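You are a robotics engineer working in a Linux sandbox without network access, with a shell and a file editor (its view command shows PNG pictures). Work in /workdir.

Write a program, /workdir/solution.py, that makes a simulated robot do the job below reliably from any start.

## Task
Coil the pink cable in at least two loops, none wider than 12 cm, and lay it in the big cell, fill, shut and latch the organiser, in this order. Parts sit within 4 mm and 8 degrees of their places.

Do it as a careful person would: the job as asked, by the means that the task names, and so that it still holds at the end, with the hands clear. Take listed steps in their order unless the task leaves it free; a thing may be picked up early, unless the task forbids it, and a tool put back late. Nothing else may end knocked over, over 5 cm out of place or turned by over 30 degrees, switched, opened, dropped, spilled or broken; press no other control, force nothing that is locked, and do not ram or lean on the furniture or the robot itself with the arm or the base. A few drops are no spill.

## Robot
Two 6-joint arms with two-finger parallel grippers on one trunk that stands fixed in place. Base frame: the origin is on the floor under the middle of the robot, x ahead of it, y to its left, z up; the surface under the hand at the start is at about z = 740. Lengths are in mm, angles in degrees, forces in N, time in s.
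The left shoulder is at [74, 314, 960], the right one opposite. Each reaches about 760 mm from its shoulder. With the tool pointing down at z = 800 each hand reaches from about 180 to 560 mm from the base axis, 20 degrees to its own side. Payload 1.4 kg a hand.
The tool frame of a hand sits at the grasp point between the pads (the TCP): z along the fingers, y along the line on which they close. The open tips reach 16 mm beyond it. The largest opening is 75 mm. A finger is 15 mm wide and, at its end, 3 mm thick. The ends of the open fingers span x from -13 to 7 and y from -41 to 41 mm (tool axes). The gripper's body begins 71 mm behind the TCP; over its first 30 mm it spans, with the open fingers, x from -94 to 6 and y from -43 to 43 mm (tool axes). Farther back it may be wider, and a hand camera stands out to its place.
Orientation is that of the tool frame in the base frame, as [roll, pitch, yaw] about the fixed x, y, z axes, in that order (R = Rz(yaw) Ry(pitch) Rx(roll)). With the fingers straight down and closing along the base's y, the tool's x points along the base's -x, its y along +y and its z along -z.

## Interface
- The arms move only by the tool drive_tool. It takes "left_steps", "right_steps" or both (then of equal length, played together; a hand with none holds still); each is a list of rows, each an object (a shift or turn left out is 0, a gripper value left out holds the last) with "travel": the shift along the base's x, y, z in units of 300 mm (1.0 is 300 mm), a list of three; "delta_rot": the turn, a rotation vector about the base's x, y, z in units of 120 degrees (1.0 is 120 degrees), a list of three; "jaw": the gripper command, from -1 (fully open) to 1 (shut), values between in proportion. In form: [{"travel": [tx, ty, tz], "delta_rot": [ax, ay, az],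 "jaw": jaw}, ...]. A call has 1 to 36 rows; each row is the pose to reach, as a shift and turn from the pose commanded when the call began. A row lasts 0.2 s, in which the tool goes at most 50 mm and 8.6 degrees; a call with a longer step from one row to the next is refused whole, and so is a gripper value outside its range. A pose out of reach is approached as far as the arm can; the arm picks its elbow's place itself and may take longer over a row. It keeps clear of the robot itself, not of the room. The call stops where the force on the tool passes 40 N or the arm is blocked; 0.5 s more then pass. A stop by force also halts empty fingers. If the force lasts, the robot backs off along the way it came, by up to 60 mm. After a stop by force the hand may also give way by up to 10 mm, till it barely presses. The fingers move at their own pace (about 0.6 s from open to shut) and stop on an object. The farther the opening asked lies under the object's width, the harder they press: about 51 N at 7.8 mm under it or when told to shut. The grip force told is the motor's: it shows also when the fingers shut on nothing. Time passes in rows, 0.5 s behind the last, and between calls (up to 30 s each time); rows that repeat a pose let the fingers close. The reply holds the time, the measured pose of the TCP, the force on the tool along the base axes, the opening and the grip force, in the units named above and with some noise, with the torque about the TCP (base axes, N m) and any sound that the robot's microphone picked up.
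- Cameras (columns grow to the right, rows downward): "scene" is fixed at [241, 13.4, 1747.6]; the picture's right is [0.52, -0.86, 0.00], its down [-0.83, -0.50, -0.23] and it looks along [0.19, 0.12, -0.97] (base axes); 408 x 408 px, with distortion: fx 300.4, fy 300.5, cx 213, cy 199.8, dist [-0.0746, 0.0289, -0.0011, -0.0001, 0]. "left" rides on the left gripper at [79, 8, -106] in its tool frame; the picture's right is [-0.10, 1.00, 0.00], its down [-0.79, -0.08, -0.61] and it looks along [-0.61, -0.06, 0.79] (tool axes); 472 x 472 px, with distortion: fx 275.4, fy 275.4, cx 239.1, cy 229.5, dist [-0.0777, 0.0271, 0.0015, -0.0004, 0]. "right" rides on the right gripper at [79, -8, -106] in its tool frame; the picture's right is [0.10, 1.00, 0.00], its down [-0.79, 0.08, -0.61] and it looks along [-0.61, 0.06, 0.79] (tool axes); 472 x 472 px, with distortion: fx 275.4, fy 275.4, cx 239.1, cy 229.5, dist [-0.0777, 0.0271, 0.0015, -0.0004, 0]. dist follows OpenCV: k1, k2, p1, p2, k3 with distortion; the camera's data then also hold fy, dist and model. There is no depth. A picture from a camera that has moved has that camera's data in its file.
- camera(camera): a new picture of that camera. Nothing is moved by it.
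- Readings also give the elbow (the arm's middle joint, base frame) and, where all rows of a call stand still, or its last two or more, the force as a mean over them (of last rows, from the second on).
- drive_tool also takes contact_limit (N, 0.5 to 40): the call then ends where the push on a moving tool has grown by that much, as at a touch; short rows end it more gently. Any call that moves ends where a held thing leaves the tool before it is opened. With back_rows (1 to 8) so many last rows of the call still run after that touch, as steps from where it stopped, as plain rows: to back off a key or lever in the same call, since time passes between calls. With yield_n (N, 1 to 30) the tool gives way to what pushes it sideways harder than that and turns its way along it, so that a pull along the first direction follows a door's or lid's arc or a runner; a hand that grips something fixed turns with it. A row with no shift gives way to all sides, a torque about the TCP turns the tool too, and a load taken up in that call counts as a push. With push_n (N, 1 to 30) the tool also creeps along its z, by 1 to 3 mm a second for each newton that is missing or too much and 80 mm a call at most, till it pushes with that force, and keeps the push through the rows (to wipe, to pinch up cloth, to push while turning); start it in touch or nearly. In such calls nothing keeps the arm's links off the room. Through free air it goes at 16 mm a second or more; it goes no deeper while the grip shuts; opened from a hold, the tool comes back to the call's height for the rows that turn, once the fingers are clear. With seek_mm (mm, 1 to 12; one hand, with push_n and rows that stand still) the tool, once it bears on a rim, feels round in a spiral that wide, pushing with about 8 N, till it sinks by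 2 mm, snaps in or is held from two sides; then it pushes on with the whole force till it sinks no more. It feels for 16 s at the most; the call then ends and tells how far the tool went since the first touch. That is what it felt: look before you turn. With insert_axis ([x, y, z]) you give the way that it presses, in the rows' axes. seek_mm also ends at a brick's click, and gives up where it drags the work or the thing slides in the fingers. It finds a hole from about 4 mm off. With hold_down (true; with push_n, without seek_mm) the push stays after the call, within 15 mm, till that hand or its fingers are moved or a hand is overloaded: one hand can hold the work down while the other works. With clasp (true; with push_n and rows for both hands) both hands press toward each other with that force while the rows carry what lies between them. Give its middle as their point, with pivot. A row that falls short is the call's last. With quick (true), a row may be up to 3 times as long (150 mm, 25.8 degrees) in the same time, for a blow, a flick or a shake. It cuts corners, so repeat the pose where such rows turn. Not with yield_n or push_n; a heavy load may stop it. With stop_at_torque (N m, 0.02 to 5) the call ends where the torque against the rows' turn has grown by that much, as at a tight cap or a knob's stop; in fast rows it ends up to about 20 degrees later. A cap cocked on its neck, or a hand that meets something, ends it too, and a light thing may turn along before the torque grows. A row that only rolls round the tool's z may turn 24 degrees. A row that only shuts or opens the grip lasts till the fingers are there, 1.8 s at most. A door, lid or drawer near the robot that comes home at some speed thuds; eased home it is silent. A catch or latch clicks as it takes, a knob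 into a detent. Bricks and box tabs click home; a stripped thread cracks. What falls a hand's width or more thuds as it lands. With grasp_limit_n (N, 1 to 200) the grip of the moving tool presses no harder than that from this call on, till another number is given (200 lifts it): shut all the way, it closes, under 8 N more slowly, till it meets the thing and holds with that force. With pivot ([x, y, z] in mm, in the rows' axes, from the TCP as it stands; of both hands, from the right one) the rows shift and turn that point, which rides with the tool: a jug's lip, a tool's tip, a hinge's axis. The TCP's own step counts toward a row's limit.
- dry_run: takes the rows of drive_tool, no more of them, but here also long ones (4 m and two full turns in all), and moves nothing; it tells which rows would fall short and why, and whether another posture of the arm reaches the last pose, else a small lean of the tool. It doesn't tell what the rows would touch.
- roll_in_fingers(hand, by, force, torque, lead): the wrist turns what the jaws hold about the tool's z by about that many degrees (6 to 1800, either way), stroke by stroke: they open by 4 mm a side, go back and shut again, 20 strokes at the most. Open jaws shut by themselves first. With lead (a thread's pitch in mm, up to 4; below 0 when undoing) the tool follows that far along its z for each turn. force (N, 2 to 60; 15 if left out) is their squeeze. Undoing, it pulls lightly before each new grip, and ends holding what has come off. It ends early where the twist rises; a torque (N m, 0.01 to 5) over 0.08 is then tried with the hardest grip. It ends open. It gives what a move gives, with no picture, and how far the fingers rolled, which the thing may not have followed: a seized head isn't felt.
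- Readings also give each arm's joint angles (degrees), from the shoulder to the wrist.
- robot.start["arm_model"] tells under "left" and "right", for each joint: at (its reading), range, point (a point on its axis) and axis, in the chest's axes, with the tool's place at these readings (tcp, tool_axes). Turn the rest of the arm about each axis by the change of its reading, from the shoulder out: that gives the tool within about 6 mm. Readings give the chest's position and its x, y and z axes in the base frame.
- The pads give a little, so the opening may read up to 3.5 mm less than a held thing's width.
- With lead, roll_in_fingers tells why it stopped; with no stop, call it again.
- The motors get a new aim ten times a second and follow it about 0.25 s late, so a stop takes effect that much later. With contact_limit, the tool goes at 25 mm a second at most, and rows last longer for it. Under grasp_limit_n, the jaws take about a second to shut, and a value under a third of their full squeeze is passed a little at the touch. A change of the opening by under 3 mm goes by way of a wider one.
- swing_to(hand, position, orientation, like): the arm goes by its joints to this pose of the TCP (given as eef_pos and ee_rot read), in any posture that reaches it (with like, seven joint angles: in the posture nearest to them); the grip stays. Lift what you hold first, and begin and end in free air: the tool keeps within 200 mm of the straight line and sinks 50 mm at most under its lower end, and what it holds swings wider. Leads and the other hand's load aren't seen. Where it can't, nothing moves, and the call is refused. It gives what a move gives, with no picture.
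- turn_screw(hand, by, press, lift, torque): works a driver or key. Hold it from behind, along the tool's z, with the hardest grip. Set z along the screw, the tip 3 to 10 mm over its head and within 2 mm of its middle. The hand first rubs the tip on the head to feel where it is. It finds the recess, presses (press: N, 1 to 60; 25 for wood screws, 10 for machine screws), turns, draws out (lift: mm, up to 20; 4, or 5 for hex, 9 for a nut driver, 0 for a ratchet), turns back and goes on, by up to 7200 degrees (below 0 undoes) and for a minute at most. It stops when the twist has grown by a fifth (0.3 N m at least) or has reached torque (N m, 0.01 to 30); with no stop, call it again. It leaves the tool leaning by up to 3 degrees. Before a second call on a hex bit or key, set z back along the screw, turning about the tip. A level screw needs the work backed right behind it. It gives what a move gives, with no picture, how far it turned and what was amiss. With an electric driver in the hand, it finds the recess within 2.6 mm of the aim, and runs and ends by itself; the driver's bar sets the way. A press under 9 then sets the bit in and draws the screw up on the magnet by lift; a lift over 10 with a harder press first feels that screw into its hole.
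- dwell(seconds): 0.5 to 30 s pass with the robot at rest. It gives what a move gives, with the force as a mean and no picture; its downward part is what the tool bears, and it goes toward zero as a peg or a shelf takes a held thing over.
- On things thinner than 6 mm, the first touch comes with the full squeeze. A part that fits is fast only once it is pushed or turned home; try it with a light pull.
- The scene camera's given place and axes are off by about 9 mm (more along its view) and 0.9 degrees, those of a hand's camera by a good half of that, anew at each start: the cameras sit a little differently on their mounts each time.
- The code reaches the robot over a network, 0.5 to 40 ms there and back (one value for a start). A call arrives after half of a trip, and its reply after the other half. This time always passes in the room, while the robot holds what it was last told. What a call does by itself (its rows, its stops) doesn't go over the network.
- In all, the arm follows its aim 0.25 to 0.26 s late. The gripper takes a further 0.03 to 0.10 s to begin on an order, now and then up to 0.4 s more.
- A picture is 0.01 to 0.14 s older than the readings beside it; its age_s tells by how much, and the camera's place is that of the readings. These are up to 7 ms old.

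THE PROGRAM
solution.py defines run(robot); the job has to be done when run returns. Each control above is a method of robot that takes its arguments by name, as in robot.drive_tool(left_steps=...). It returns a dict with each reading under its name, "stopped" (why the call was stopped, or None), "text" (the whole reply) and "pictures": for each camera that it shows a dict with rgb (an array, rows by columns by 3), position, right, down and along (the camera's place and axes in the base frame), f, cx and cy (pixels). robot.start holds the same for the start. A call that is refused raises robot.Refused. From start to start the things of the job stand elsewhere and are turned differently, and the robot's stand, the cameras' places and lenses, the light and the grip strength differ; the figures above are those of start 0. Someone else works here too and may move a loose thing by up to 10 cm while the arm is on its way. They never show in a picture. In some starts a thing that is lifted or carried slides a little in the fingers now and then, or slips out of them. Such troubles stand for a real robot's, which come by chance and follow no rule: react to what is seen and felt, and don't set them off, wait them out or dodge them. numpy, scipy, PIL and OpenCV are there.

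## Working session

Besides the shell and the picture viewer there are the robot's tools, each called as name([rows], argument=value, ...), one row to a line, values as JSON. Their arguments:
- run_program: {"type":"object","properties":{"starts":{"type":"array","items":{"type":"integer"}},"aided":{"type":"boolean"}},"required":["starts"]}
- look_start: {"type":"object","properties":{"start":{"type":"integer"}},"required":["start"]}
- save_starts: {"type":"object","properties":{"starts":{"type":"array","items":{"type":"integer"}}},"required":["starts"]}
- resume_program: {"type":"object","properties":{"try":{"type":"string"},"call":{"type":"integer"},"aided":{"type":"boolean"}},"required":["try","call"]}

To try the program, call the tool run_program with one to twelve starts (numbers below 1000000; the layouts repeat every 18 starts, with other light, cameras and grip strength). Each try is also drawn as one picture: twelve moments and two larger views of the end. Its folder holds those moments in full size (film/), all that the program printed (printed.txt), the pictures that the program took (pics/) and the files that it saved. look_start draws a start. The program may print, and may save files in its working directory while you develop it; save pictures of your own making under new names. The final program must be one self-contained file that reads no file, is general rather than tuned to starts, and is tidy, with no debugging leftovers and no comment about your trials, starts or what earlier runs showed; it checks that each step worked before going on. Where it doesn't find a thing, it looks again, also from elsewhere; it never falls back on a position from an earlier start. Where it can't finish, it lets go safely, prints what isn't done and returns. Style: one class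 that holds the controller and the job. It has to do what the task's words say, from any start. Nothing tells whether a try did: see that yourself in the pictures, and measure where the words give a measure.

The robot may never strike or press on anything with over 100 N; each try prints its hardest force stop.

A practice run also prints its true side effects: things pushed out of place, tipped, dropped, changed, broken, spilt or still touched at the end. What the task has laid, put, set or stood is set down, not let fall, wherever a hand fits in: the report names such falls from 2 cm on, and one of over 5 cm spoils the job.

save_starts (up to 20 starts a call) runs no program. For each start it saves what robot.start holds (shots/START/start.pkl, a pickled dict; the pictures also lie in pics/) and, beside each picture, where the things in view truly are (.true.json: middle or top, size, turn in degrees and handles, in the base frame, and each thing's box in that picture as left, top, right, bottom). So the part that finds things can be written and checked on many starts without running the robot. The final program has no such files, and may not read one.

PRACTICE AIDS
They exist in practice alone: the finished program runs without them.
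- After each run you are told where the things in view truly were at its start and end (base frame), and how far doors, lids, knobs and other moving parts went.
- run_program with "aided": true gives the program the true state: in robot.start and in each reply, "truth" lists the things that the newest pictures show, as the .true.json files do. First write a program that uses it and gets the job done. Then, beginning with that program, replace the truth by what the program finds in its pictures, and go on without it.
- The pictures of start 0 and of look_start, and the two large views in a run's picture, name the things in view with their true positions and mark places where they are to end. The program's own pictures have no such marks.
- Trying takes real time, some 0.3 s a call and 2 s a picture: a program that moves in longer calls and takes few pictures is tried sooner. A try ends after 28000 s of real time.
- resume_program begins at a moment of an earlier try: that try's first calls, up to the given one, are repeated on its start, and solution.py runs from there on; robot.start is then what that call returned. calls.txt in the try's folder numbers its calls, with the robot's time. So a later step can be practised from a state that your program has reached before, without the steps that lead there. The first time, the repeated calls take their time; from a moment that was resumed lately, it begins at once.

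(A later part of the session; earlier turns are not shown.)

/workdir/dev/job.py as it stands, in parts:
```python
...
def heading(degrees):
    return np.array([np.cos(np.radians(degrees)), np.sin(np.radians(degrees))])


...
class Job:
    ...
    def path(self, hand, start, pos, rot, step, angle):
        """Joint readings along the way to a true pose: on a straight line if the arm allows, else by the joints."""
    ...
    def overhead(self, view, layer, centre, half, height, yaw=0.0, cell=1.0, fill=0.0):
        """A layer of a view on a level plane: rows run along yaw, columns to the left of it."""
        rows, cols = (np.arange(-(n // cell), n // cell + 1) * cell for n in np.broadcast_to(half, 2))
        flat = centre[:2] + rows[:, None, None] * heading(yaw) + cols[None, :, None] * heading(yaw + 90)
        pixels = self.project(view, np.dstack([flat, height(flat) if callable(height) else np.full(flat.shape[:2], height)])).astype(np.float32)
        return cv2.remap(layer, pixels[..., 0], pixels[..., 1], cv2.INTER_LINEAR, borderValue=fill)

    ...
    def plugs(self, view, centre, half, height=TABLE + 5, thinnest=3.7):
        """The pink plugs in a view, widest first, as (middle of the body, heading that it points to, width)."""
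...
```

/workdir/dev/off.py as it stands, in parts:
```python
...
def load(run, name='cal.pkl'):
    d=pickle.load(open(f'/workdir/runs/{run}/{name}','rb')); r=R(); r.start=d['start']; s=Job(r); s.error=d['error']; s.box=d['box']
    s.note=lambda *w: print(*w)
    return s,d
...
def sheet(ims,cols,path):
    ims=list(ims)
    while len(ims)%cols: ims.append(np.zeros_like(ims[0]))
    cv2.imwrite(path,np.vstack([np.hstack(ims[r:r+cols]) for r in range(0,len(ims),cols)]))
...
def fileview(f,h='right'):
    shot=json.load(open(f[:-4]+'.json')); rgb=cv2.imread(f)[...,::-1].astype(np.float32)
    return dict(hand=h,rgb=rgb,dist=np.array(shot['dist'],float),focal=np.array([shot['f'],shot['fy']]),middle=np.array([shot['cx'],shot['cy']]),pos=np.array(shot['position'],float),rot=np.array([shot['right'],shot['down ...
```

View /workdir/v/a.png

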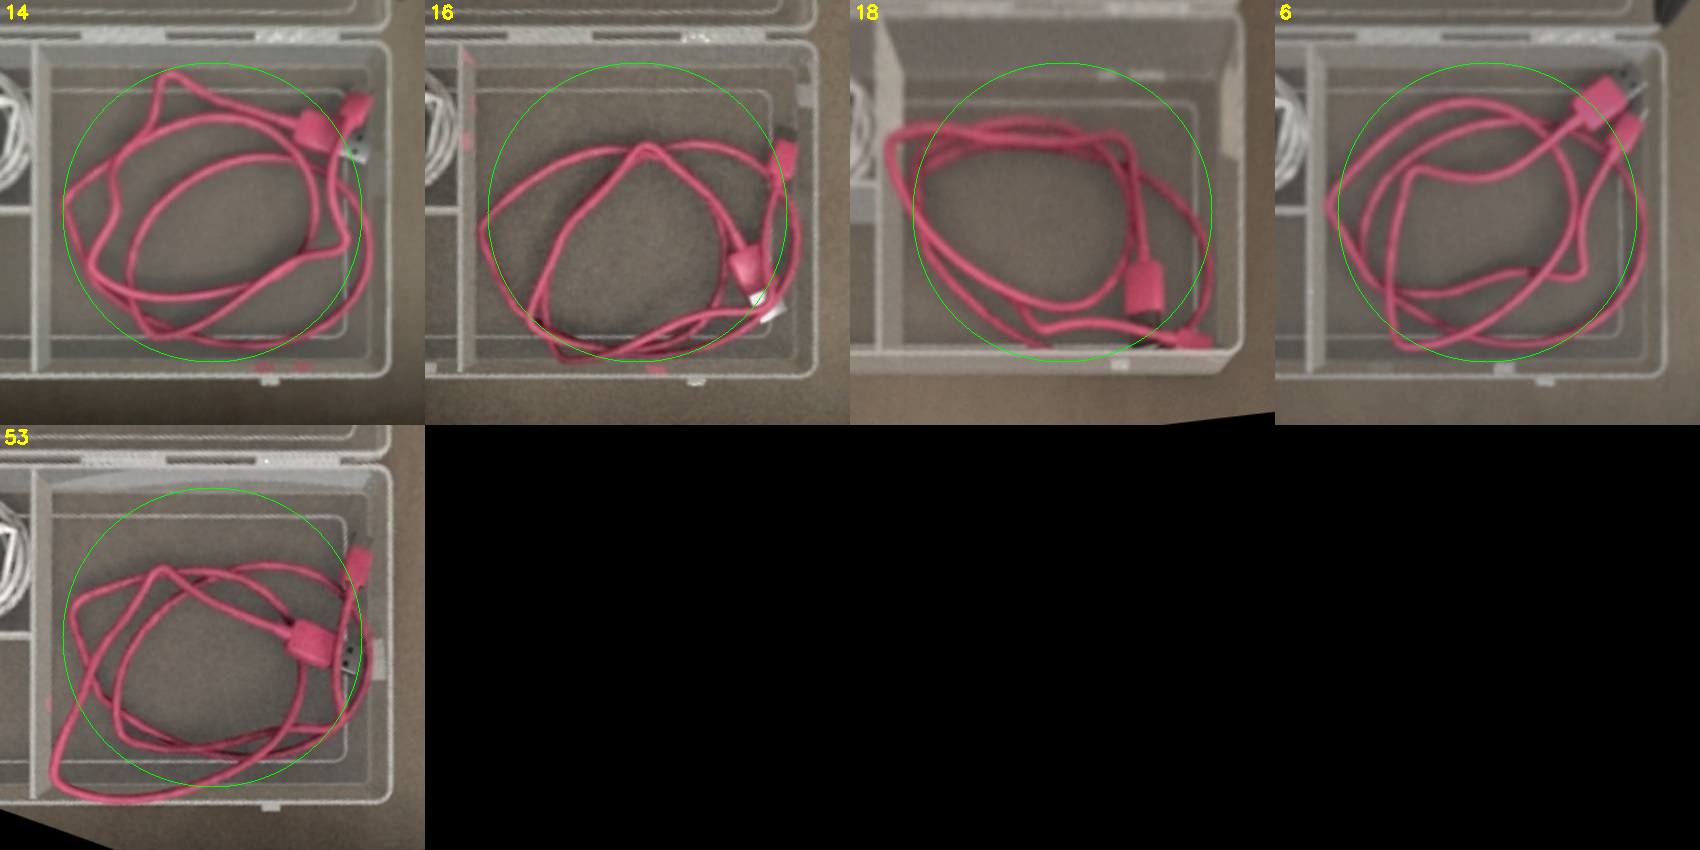

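```bash
cd /workdir && for n in 51 23 45 13 14; do echo == $n; grep -e stroke -e hook -e laid -e 'anchor ' -e taut -e ' tail' -e holds -e short -e 'sweep \[(' -e AGAIN runs/068_start$n/log.txt | sed 's/, /,/g; s/  */ /g; s/array//g' | cut -c1-110 | awk '$1<400' | head -24; done; cat dev/pics.py; cat dev/off.py | head -40
```

```text
== 51
142.1 holds left 10.0 74 1.1
175.0 holds left 10.0 47 1.4
227.4 tail 40 [ 17. -318.] -83 yaw -83 0 30 1.1
231.5 taut 457 455
250.4 tail 124 [ -43. -300.] -56 yaw -56 0 30 0.8
254.5 taut 455 452
281.2 tail 80 [ 20. -132.] 98 yaw -82 0 30 0.8
281.2 stroke 1 turned 270 can 526
283.6 holds right 11.3 61 0.8
286.1 hook [ -1. -29.] [75. 19.] [-20. 8.] 0
296.5 laid 500
318.9 tail 32 [ 165. -147.] -72 yaw 108 0 30 0.8
324.9 taut 406 400
344.6 tail 124 [ 131. -197.] -83 yaw 97 0 30 1.6
348.3 taut 395 401
372.6 tail 80 [ -14. -133.] 156 yaw 149 12 30 1.4
372.6 stroke -1 turned 235 can 449
374.8 holds right 21.5 239 1.4
374.8 anchor 24 42.0 -8 -12
376.7 hook [30. 2.] [ 78. -87.] [-4. 24.] 11
384.2 anchor 24 42.0 -8 -12
386.6 laid 443
== 23
145.1 holds left 12.0 105 1.6
179.3 holds left 10.0 48 1.6
231.6 tail 40 [ 48. -328.] -103 yaw -103 0 30 1.4
238.7 taut 484 455
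258.5 tail 124 [ -36. -318.] -57 yaw -57 0 30 1.6
262.6 taut 476 479
291.2 tail 80 [182. -63.] 96 yaw -84 0 30 1.6
291.2 stroke 1 turned 268 can 520
293.7 holds right 11.7 75 1.6
296.2 hook [-20. -21.] [ 69. -62.] [-16. 0.] 0
306.4 laid 500
343.9 tail 32 [ 46. -113.] 150 yaw 150 0 30 1.1
353.6 taut 440 400
374.1 tail 124 [ 22. -275.] -59 yaw 121 0 30 1.1
380.5 taut 446 435
== 45
106.4 sweep [(60,-24,-40),(43,-16,-40)] (21,-8,-8) (-90,0,0)
142.6 holds left 10.2 64 0.9
174.4 holds left 10.0 43 1.4
194.5 anchor 55 42.0 -8 -12
213.4 anchor 55 42.0 -8 -12
228.0 tail 40 [ 39. -313.] -82 yaw -82 0 30 1.2
233.4 taut 472 455
252.8 tail 124 [ -45. -294.] -68 yaw -68 0 30 1.7
255.8 taut 446 467
282.6 tail 80 [ 30. -228.] 58 yaw -87 0 30 1.2
282.6 stroke 1 turned 265 can 533
285.4 holds right 12.2 110 1.2
287.8 hook [ 5. -29.] [ 85. -92.] [-4. 20.] 20
295.7 AGAIN the left hand cannot hold the cable over the big cell
329.4 sweep [(60,-24,-40),(43,-16,-40)] (-58,-8,-8) (-90,0,0)
367.7 sweep [(60,-24,-40),(43,-16,-40)] (-82,-8,-8) (-90,0,0)
== 13
67.3 sweep [(60,-32,-40),(43,-32,-40),(27,-24,-40),(10,-32,-32)] (-37,-8,-8) (-90,0,0)
111.9 holds left 10.0 52 1.1
143.0 holds left 10.0 54 1.5
202.3 tail 44 [ 3. -313.] -118 yaw -118 -24 30 1.5
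208.6 taut 462 455
227.9 tail 124 [ -37. -287.] -42 yaw -42 0 30 1.1
233.1 taut 456 457
262.7 tail 80 [ 41. -160.] 77 yaw -89 -12 30 1.5
262.7 stroke 1 turned 263 can 525
264.9 holds right 8.2 33 1.5
267.4 hook [ -6. -29.] [ 76. -70.] [-20. 16.] 0
275.8 AGAIN the left hand cannot hold the cable over the big cell
311.3 sweep [(60,-32,-40),(43,-40,-32),(27,-40,-32),(10,-40,-24),(-13,-40,-16)] (-94,-8,-8) (-90,0,0)
352.0 holds left 0.0 0 0.0
377.7 sweep [(60,-32,-40),(43,-32,-40),(27,-24,-40),(10,-32,-32)] (-83,-8,-8) (-90,0,0)
== 14
180.7 holds left 12.6 113 1.6
216.3 holds left 10.8 76 1.3
268.9 tail 40 [ 44. -321.] -89 yaw -89 0 30 1.6
273.2 taut 453 455
292.4 tail 124 [ -43. -288.] -52 yaw -52 0 30 1.0
296.7 taut 447 448
323.5 tail 80 [ 44. -160.] 66 yaw -114 -12 30 1.3
323.5 stroke 1 turned 238 can 515
326.2 holds right 10.0 52 1.0
328.8 hook [-10. -27.] [75. -8.] [-20. 4.] 1
339.4 laid 500
360.3 tail 40 [ 147. -105.] -89 yaw 91 0 30 1.0
365.3 taut 395 400
385.2 tail 124 [ 126. -190.] -88 yaw 92 0 30 1.6
388.6 taut 385 390
import glob,json,cv2,numpy as np,sys
def at(run,t,cam='left'):
    T=[float(l.split()[1]) for l in open(f'/workdir/runs/{run}/calls.txt') if l.split()[-1]=='camera']
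    fs=[f for f in sorted(glob.glob(f'/workdir/runs/{run}/pics/*.png')) if not f.split('/')[-1].startswith('000')]
    return min([(abs(a-t),a,f) for a,f in zip(T,fs) if cam in f.split('/')[-1]])[1:]
def sheet(items,crop=(130,400,100,370),cols=5,zoom=1):
    ims=[]
    for run,t,cam in items:
        a,f=at(run,t,cam); im=cv2.imread(f)[crop[0]:crop[1],crop[2]:crop[3]]; im=np.uint8(np.clip(im*(110/im.mean()),0,255)); im=cv2.resize(im,None,fx=zoom,fy=zoom,interpolation=cv2.INTER_CUBIC)
        cv2.putText(im,f'{run[9:]} {a:.0f}',(3,14),0,.5,(0,255,255),1); ims.append(im)
    ims+=[ims[0]*0]*(-len(ims)%cols)
    cv2.imwrite('/workdir/v/a.png',np.vstack([np.hstack(ims[k:k+cols]) for k in range(0,len(ims),cols)]))
import pickle, sys, numpy as np, cv2, json, glob
sys.path.insert(0,'/workdir/dev')
from job import *
np.set_printoptions(precision=1, suppress=True, linewidth=200, legacy='1.25')
class R: pass
def load(run, name='cal.pkl'):
    d=pickle.load(open(f'/workdir/runs/{run}/{name}','rb')); r=R(); r.start=d['start']; s=Job(r); s.error=d['error']; s.box=d['box']
    s.note=lambda *w: print(*w)
    return s,d
def overlay(s,v,k=2):
    im=cv2.resize(np.uint8(np.clip(v['rgb'][...,::-1]*1.3,0,255)),None,fx=k,fy=k,interpolation=cv2.INTER_CUBIC)
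    for a,b in LINES:
        for p in s.project(v,s.placed(np.linspace(a,b,14))): cv2.circle(im,tuple(np.int32((p+.5)*k*16-8)),20,(0,0,255),-1,cv2.LINE_AA,4)
    return im
def sheet(ims,cols,path):
    ims=list(ims)
    while len(ims)%cols: ims.append(np.zeros_like(ims[0]))
    cv2.imwrite(path,np.vstack([np.hstack(ims[r:r+cols]) for r in range(0,len(ims),cols)]))
def startview(st,h):
    shot=st['pictures'][h]; rgb=np.asarray(shot['rgb'],np.float32)
    return dict(hand=h,rgb=rgb,dist=np.array(shot['dist'],float),focal=np.array([shot['f'],shot['fy']]),middle=np.array([shot['cx'],shot['cy']]),pos=np.array(shot['position'],float),rot=np.array([shot['right'],shot['down'],shot['along']],float).T,angles=np.array(st[h+'_joint angles'])[JOINTS],bright=np.log(cv2.GaussianBlur(0.6 * rgb[..., 2] + 0.4 * rgb[..., 1], (0, 0), 0.7) + 25))
def shot(k):
    st=pickle.load(open(f'/workdir/shots/{k}/start.pkl','rb')); r=R(); r.start=st; T={}
    for f in glob.glob(f'/workdir/shots/{k}/pics/*.true.json'):
        for t in json.load(open(f))['things']: T[t['name']]=t
    return Job(r),st,T
def fileview(f,h='right'):
    shot=json.load(open(f[:-4]+'.json')); rgb=cv2.imread(f)[...,::-1].astype(np.float32)
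    return dict(hand=h,rgb=rgb,dist=np.array(shot['dist'],float),focal=np.array([shot['f'],shot['fy']]),middle=np.array([shot['cx'],shot['cy']]),pos=np.array(shot['position'],float),rot=np.array([shot['right'],shot['down'],shot['along']],float).T,pink=3 * (rgb @ np.float32([1, -1.5, 0.5])) / (rgb.sum(2) + 30),bright=np.log(cv2.GaussianBlur(0.6 * rgb[..., 2] + 0.4 * rgb[..., 1], (0, 0), 0.7) + 25))
```

```bash
cd /workdir && cat > dev/hooks.py <<'Q'
import sys,re; sys.path.insert(0,'/workdir/dev')
from off import *
rows=[]
for d in sorted(glob.glob(f'/workdir/runs/{sys.argv[1]}_start*')):
    run=d.split('/')[-1]
    try: s,_=load(run)
    except Exception: continue
    T=[float(l.split()[1]) for l in open(d+'/calls.txt') if l.split()[-1]=='camera']
    fs=[f for f in sorted(glob.glob(d+'/pics/*.png')) if not f.split('/')[-1].startswith('000')]
    row=[]
    for l in open(d+'/log.txt'):
        if 'AGAIN' in l: break
        w=l.split()
        if len(w)>2 and w[1]=='tail' and len(row)<8:
            t=float(w[0]); f=[f for a,f in zip(T,fs) if a<t and 'right' in f.split('/')[-1]][-1]
            v=fileview(f); s.camera=lambda v:(v['pos'],v['rot'])
            c=v['pos'][:2]+(v['rot']@[0,-.35,1])[:2]/-(v['rot']@[0,-.35,1])[2]*(v['pos'][2]-742)
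            pl=s.plugs(v,c,130) or s.plugs(v,c,130,thinnest=2.6)
            if pl:
                p=min(pl,key=lambda p:np.linalg.norm(p[0]-c)); c=p[0]-35*heading(p[1])
            im=s.overhead(v,v['rgb'][...,::-1].copy(),c,95,743)[::-1,::-1]; im=np.uint8(np.clip(im*100/im[im>0].mean(),0,255)).copy()
            cv2.putText(im,f'{run[9:]}:{w[2]}',(2,12),0,.45,(0,255,255),1); row.append(im)
    if row: rows.append(np.hstack(row+[row[0]*0]*(8-len(row))))
cv2.imwrite('/workdir/v/a.png',np.vstack(rows))
Q
python dev/hooks.py 068
```

```text
(no output)
```

View /workdir/v/a.png

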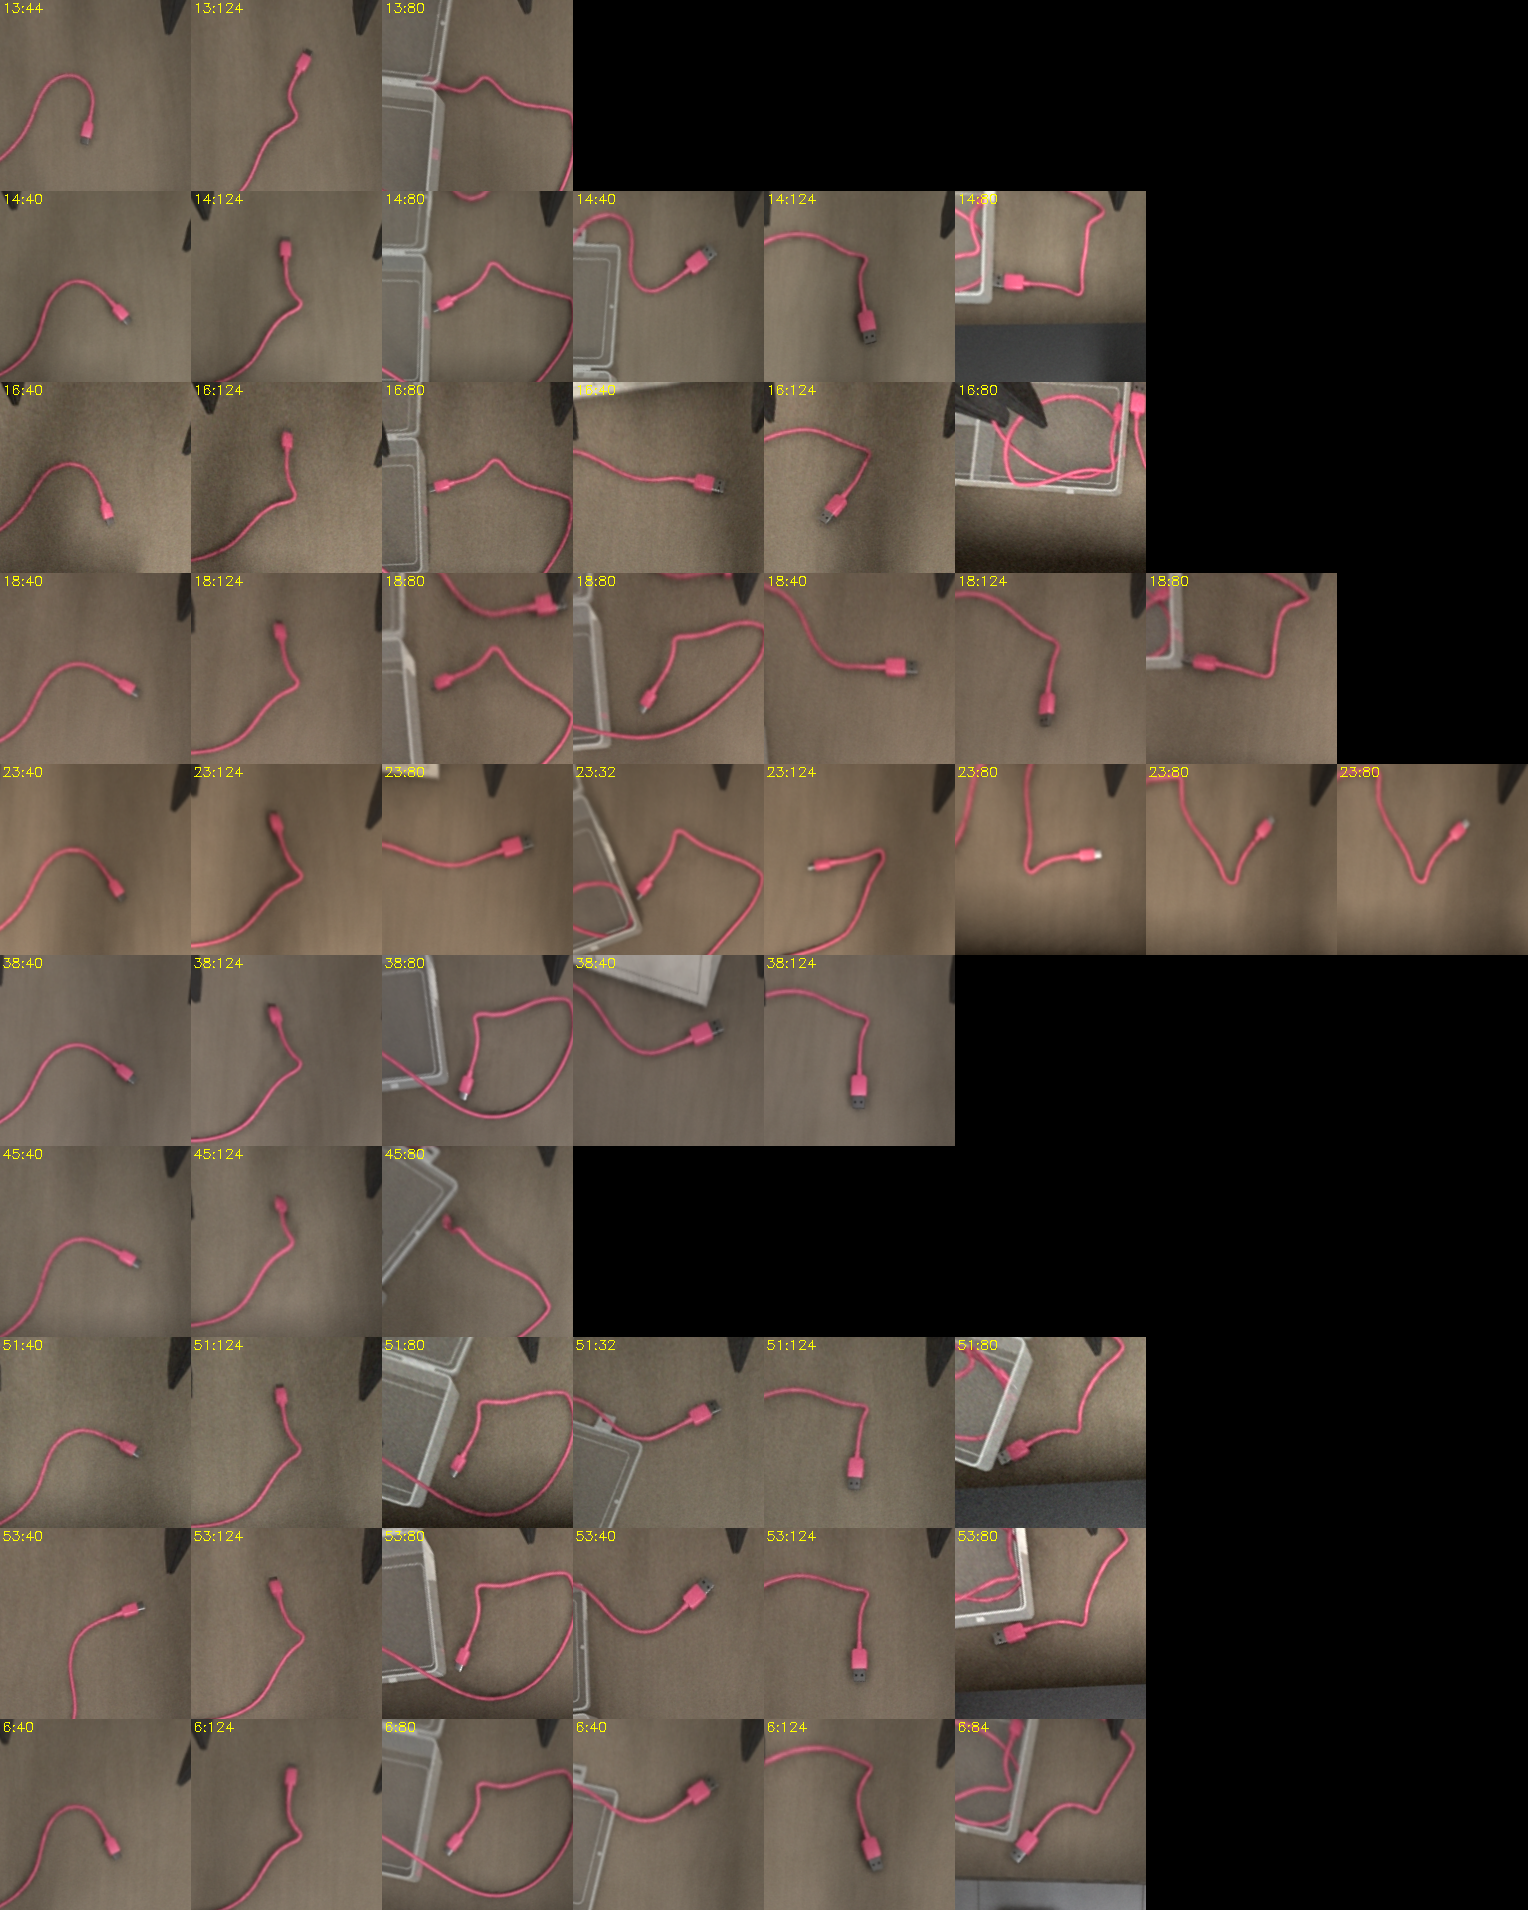

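```bash
cd /workdir && python - <<'Q'
import sys; sys.path.insert(0,'/workdir/dev')
from off import *
from pics import at
for run,t0,t1 in (('068_start23',270,292),):
    s,_=load(run); d='/workdir/runs/'+run; s.camera=lambda v:(v['pos'],v['rot'])
    T=[float(l.split()[1]) for l in open(d+'/calls.txt') if l.split()[-1]=='camera']
    fs=[f for f in sorted(glob.glob(d+'/pics/*.png')) if not f.split('/')[-1].startswith('000')]
    ims=[]
    for a,f in zip(T,fs):
        if t0<a<t1:
            v=fileview(f); c=s.box[:2]+[80,-150]
            print(a,[[(np.round(p[0]-s.box[:2]),round(p[1]),round(p[2],1)) for p in s.plugs(v,c,220,thinnest=th)] for th in (3.7,2.6)])
            ims.append(np.uint8(np.clip(1.3*s.overhead(v,v['rgb'][...,::-1].copy(),c,200,743)[::-1,::-1],0,255)))
    sheet(ims,5,'/workdir/v/a.png')
Q
for n in 3 29; do sed -n '2,16p' runs/068_start$n/log.txt | cut -c1-130 | grep -v -e cable -e reloc; done; cat dev/ed.py
```

```text
276.5 [[(array([ 85., -62.]), 124, 12.4), (array([ 254., -163.]), -66, 12.4)], [(array([ 85., -62.]), 124, 12.4), (array([ 254., -162.]), -66, 12.4), (array([175.,  70.]), 137, 6.2), (array([90., 70.]), 45, 5.3), (array([ 120., -123.]), 77, 5.3)]]
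278.7 [[(array([101., -56.]), 136, 14.6), (array([289., -17.]), 83, 9.0)], [(array([111., -64.]), -33, 14.6), (array([260.,  53.]), -48, 7.5), (array([246.,  69.]), 131, 5.3)]]
280.2 [[(array([ 287., -170.]), -70, 23.7)], [(array([ 285., -127.]), 59, 23.7), (array([114., -70.]), -33, 14.6)]]
282.1 [[(array([ 263., -163.]), -72, 18.7)], [(array([ 263., -163.]), -72, 18.7), (array([202.,  70.]), 131, 6.2), (array([207.,  63.]), 133, 6.2)]]
64.8 room 40 10
70.9 pinch left [437.  84. 764.] lag [ 1.8 -3.7  7.4] err [ 0.5 -1.2 -0.3] 4 [0.1, -1.4, 3.9] 0.0
84.4 room 0 0
100.6 pinch right [ 448. -143.  756.] lag [3.1 0.8 6.5] err [ 1.6 -0.3 -2.3] 8 [0.5, 0.7, 5.3] 0.0
101.9 grip [ 159. -163.] 28 yaw 28 0 14.4
101.9 sweep [] (28, -8, -8) (-90, 0, 0)
125.9 left grip (0, array([  -8.3, -234.5]), array([-91., -91.,  24.]))
134.3 pinch left [ 281. -208.  757.] lag [ 1.  -0.6  7.7] err [ 1.3 -1.6  4.4] 8 [-1.2, 3.4, 6.2] 0.0
136.6 holds left 8.2 29 0.0
136.6 sweep [] (-91, 0, 0) (45, 0, 0)
52.6 room -8 0
58.9 pinch left [510. 172. 764.] lag [ 3.6 -0.9  7.2] err [ 0.3 -0.1  0. ] 4 [2.4, -0.9, 4.1] 0.0
71.6 room 0 0
87.9 pinch right [ 420. -227.  756.] lag [2.4 1.7 4.7] err [ 0.9  0.3 -2.6] 8 [-0.5, 0.8, 5.1] 0.0
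89.2 grip [   9. -214.] -27 yaw -27 0 14.3
89.2 sweep [(43, -40, -16), (27, -40, -16), (10, -40, -16)] (-27, -8, -8) (-90, 0, 0)
115.0 left grip (0, array([ -53.1, -133.4]), array([ 54., 234.,  24.]))
121.1 strand right [ 357.1 -145.7] 54 0.61 [ 366.4 -156.2  743. ]
129.6 pinch left [ 370. -152.  757.] lag [ 1.  -0.6  6.7] err [ 2.5 -2.9  3.5] 8 [1.0, -0.8, 5.0] 0.0
132.1 holds left 8.0 23 0.0
class Ed:
    def __init__(s,f='/workdir/dev/job.py'): s.f=f; s.t=open(f).read()
    def put(s,a,b,new=''):
        i=s.t.index(a); j=s.t.index(b,i); s.t=s.t[:i]+new+s.t[j:]
    def rep(s,a,b):
        assert a in s.t, a
        s.t=s.t.replace(a,b)
    def save(s): open(s.f,'w').write(s.t)
```

View /workdir/v/a.png

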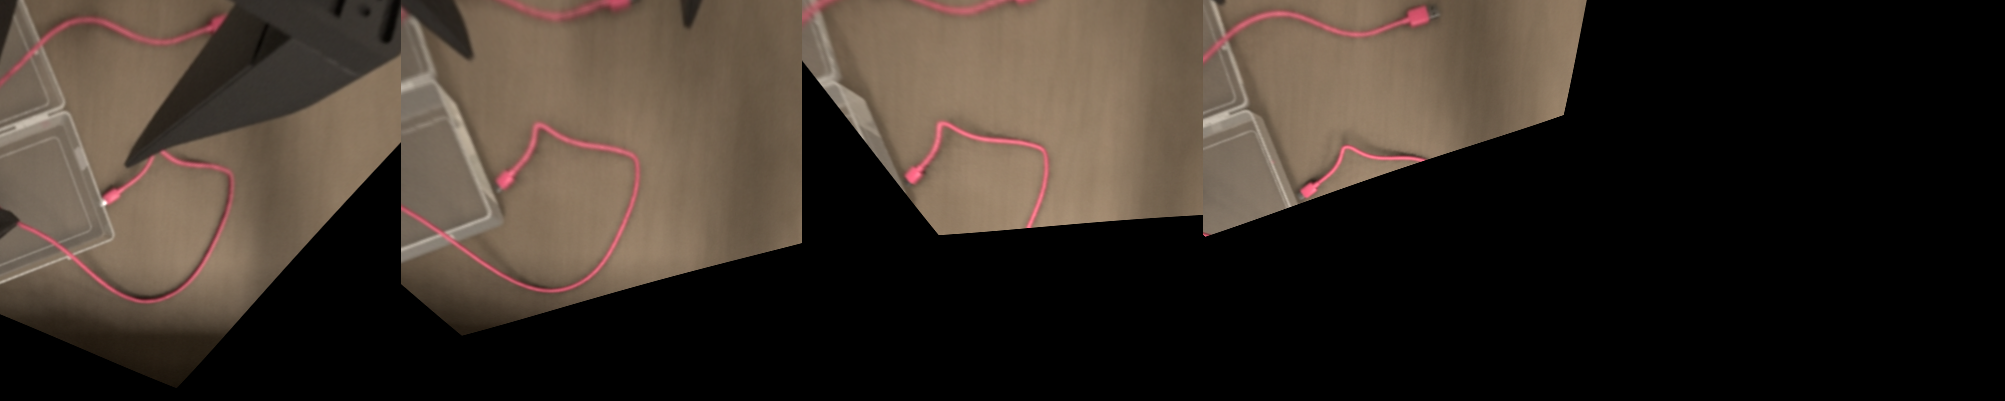

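```bash
cd /workdir && python - <<'Q'
import sys; sys.path.insert(0,'/workdir/dev')
from pics import *
sheet([('068_start3',136.6,'left'),('068_start29',132.1,'left'),('068_start14',180.7,'left'),('068_start13',352,'left')],crop=(60,330,105,375),cols=4,zoom=1.5)
Q
ls runs/068_start3/film; sed -n '17,22p' runs/068_start3/log.txt | cut -c1-130; grep -n 'left grip' runs/06[78]*/log.txt | sed 's/array//g; s/  */ /g' | awk '{print}' | cut -c6-90 | grep -v -e '-12.\])' | head -40
```

```text
00_0s.png
01_23s.png
02_65s.png
03_84s.png
04_112s.png
05_141s.png
06_177s.png
07_221s.png
08_279s.png
09_327s.png
10_408s.png
11_492s.png
155.8 relocate 30 229 [ -8.3  39.1 -10.3] 0.5
155.8 cable [221.  13.] -115 17 153 0
155.8 cable [238. 152.] -69 15 20 1
155.8 cable [229. 190.] 97 9 13 1
160.0 cable [221.  13.] -115 17 153 0
160.0 cable [238. 152.] -69 15 20 1
067_start12/log.txt:11:117.8 left grip (0, ([ -73.3, -160.3]), ([ 78., 258., 12.]))
067_start16/log.txt:11:110.7 left grip (0, ([ -57.7, -158.5]), ([ 91., 271., 24.]))
067_start18/log.txt:8:87.2 left grip (0, ([ -34.6, -162.1]), ([ 98., 278., 0.]))
067_start19/log.txt:8:93.8 left grip (0, ([ -32.1, -147.1]), ([ 72., 252., 0.]))
067_start29/log.txt:11:111.7 left grip (0, ([ -52.5, -132.5]), ([ 54., 234., 24.]))
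067_start29/log.txt:24:207.6 left grip (0, ([ -49.6, -116.7]), ([ 48., 228., 24.]))
067_start29/log.txt:29:237.8 left grip (0, ([ -49.7, -117.8]), ([ 47., 227., 24.]))
067_start3/log.txt:11:114.7 left grip (0, ([ -3.3, -150.7]), ([ 88., 268., 12.]))
067_start38/log.txt:8:94.0 left grip (0, ([ -44.1, -161. ]), ([ 80., 260., 24.]))
067_start4/log.txt:8:92.4 left grip (0, ([ -31.2, -154.1]), ([ 73., 253., 24.]))
067_start45/log.txt:11:130.4 left grip (0, ([ -15. , -163.4]), ([ 85., 265., 0.]))
067_start51/log.txt:11:129.7 left grip (0, ([ -41.4, -143.2]), ([ 73., 268., 12.]))
068_start13/log.txt:10:94.5 left grip (0, ([ -61.3, -166.3]), ([ 66., 246., 0.]))
068_start13/log.txt:55:340.3 left grip (4, ([-6.6, 55.9]), ([33., 48., 24.]))
068_start14/log.txt:13:116.3 left grip None
068_start14/log.txt:19:161.6 left grip (-64, ([ 62.7, -96.6]), ([ 72., 267., 24.]))
068_start16/log.txt:16:133.4 left grip (0, ([ -57.7, -161.6]), ([ 90., 270., 24.]))
068_start18/log.txt:10:89.5 left grip (0, ([ -26.3, -162.7]), ([ 93., 273., 0.]))
068_start23/log.txt:13:132.7 left grip (0, ([ -65.4, -148.9]), ([ 76., 256., 12.]))
068_start23/log.txt:110:582.2 left grip (0, ([29.2, -1.4]), ([-41., -41., 0.]))
068_start23/log.txt:119:616.8 left grip (0, ([ 32.6, -10.2]), ([102., 282., 0.]))
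068_start23/log.txt:156:780.8 left grip (16, ([-54.2, 15.7]), ([-137., -152., 24.]))
068_start23/log.txt:164:816.6 left grip (-172, ([ 42.1, -69.8]), ([21., 21., 0.]))
068_start23/log.txt:172:843.3 left grip None
068_start23/log.txt:178:855.5 left grip (-164, ([ 38.2, -71.5]), ([28., 13., 0.]))
068_start23/log.txt:188:882.2 left grip (-168, ([ 40., -71.]), ([23., 8., 0.]))
068_start29/log.txt:13:115.0 left grip (0, ([ -53.1, -133.4]), ([ 54., 234., 24.]))
068_start3/log.txt:13:125.9 left grip (0, ([ -8.3, -234.5]), ([-91., -91., 24.]))
068_start38/log.txt:10:96.2 left grip (0, ([ -42.3, -158.8]), ([ 84., 264., 24.]))
068_start38/log.txt:80:392.5 left grip None
068_start38/log.txt:84:404.9 left grip (-32, ([50.2, -3. ]), ([-48., -33., 24.]))
068_start38/log.txt:92:441.3 left grip (-132, ([ 70.2, -96. ]), ([-106., -91., 24.]))
068_start45/log.txt:13:130.9 left grip (0, ([ -13.9, -162.7]), ([ 83., 263., 0.]))
068_start45/log.txt:59:356.2 left grip None
068_start45/log.txt:65:395.4 left grip None
068_start45/log.txt:71:433.7 left grip None
068_start45/log.txt:77:472.6 left grip None
068_start45/log.txt:83:511.3 left grip (76, ([ 195.7, -117.5]), ([-157., 8., 12.]))
068_start45/log.txt:92:554.1 left grip (0, ([ 59.4, -161.8]), ([-66., -66., 0.]))
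068_start51/log.txt:13:130.1 left grip (0, ([ -36.1, -146.5]), ([ 74., 269., 0.]))
```

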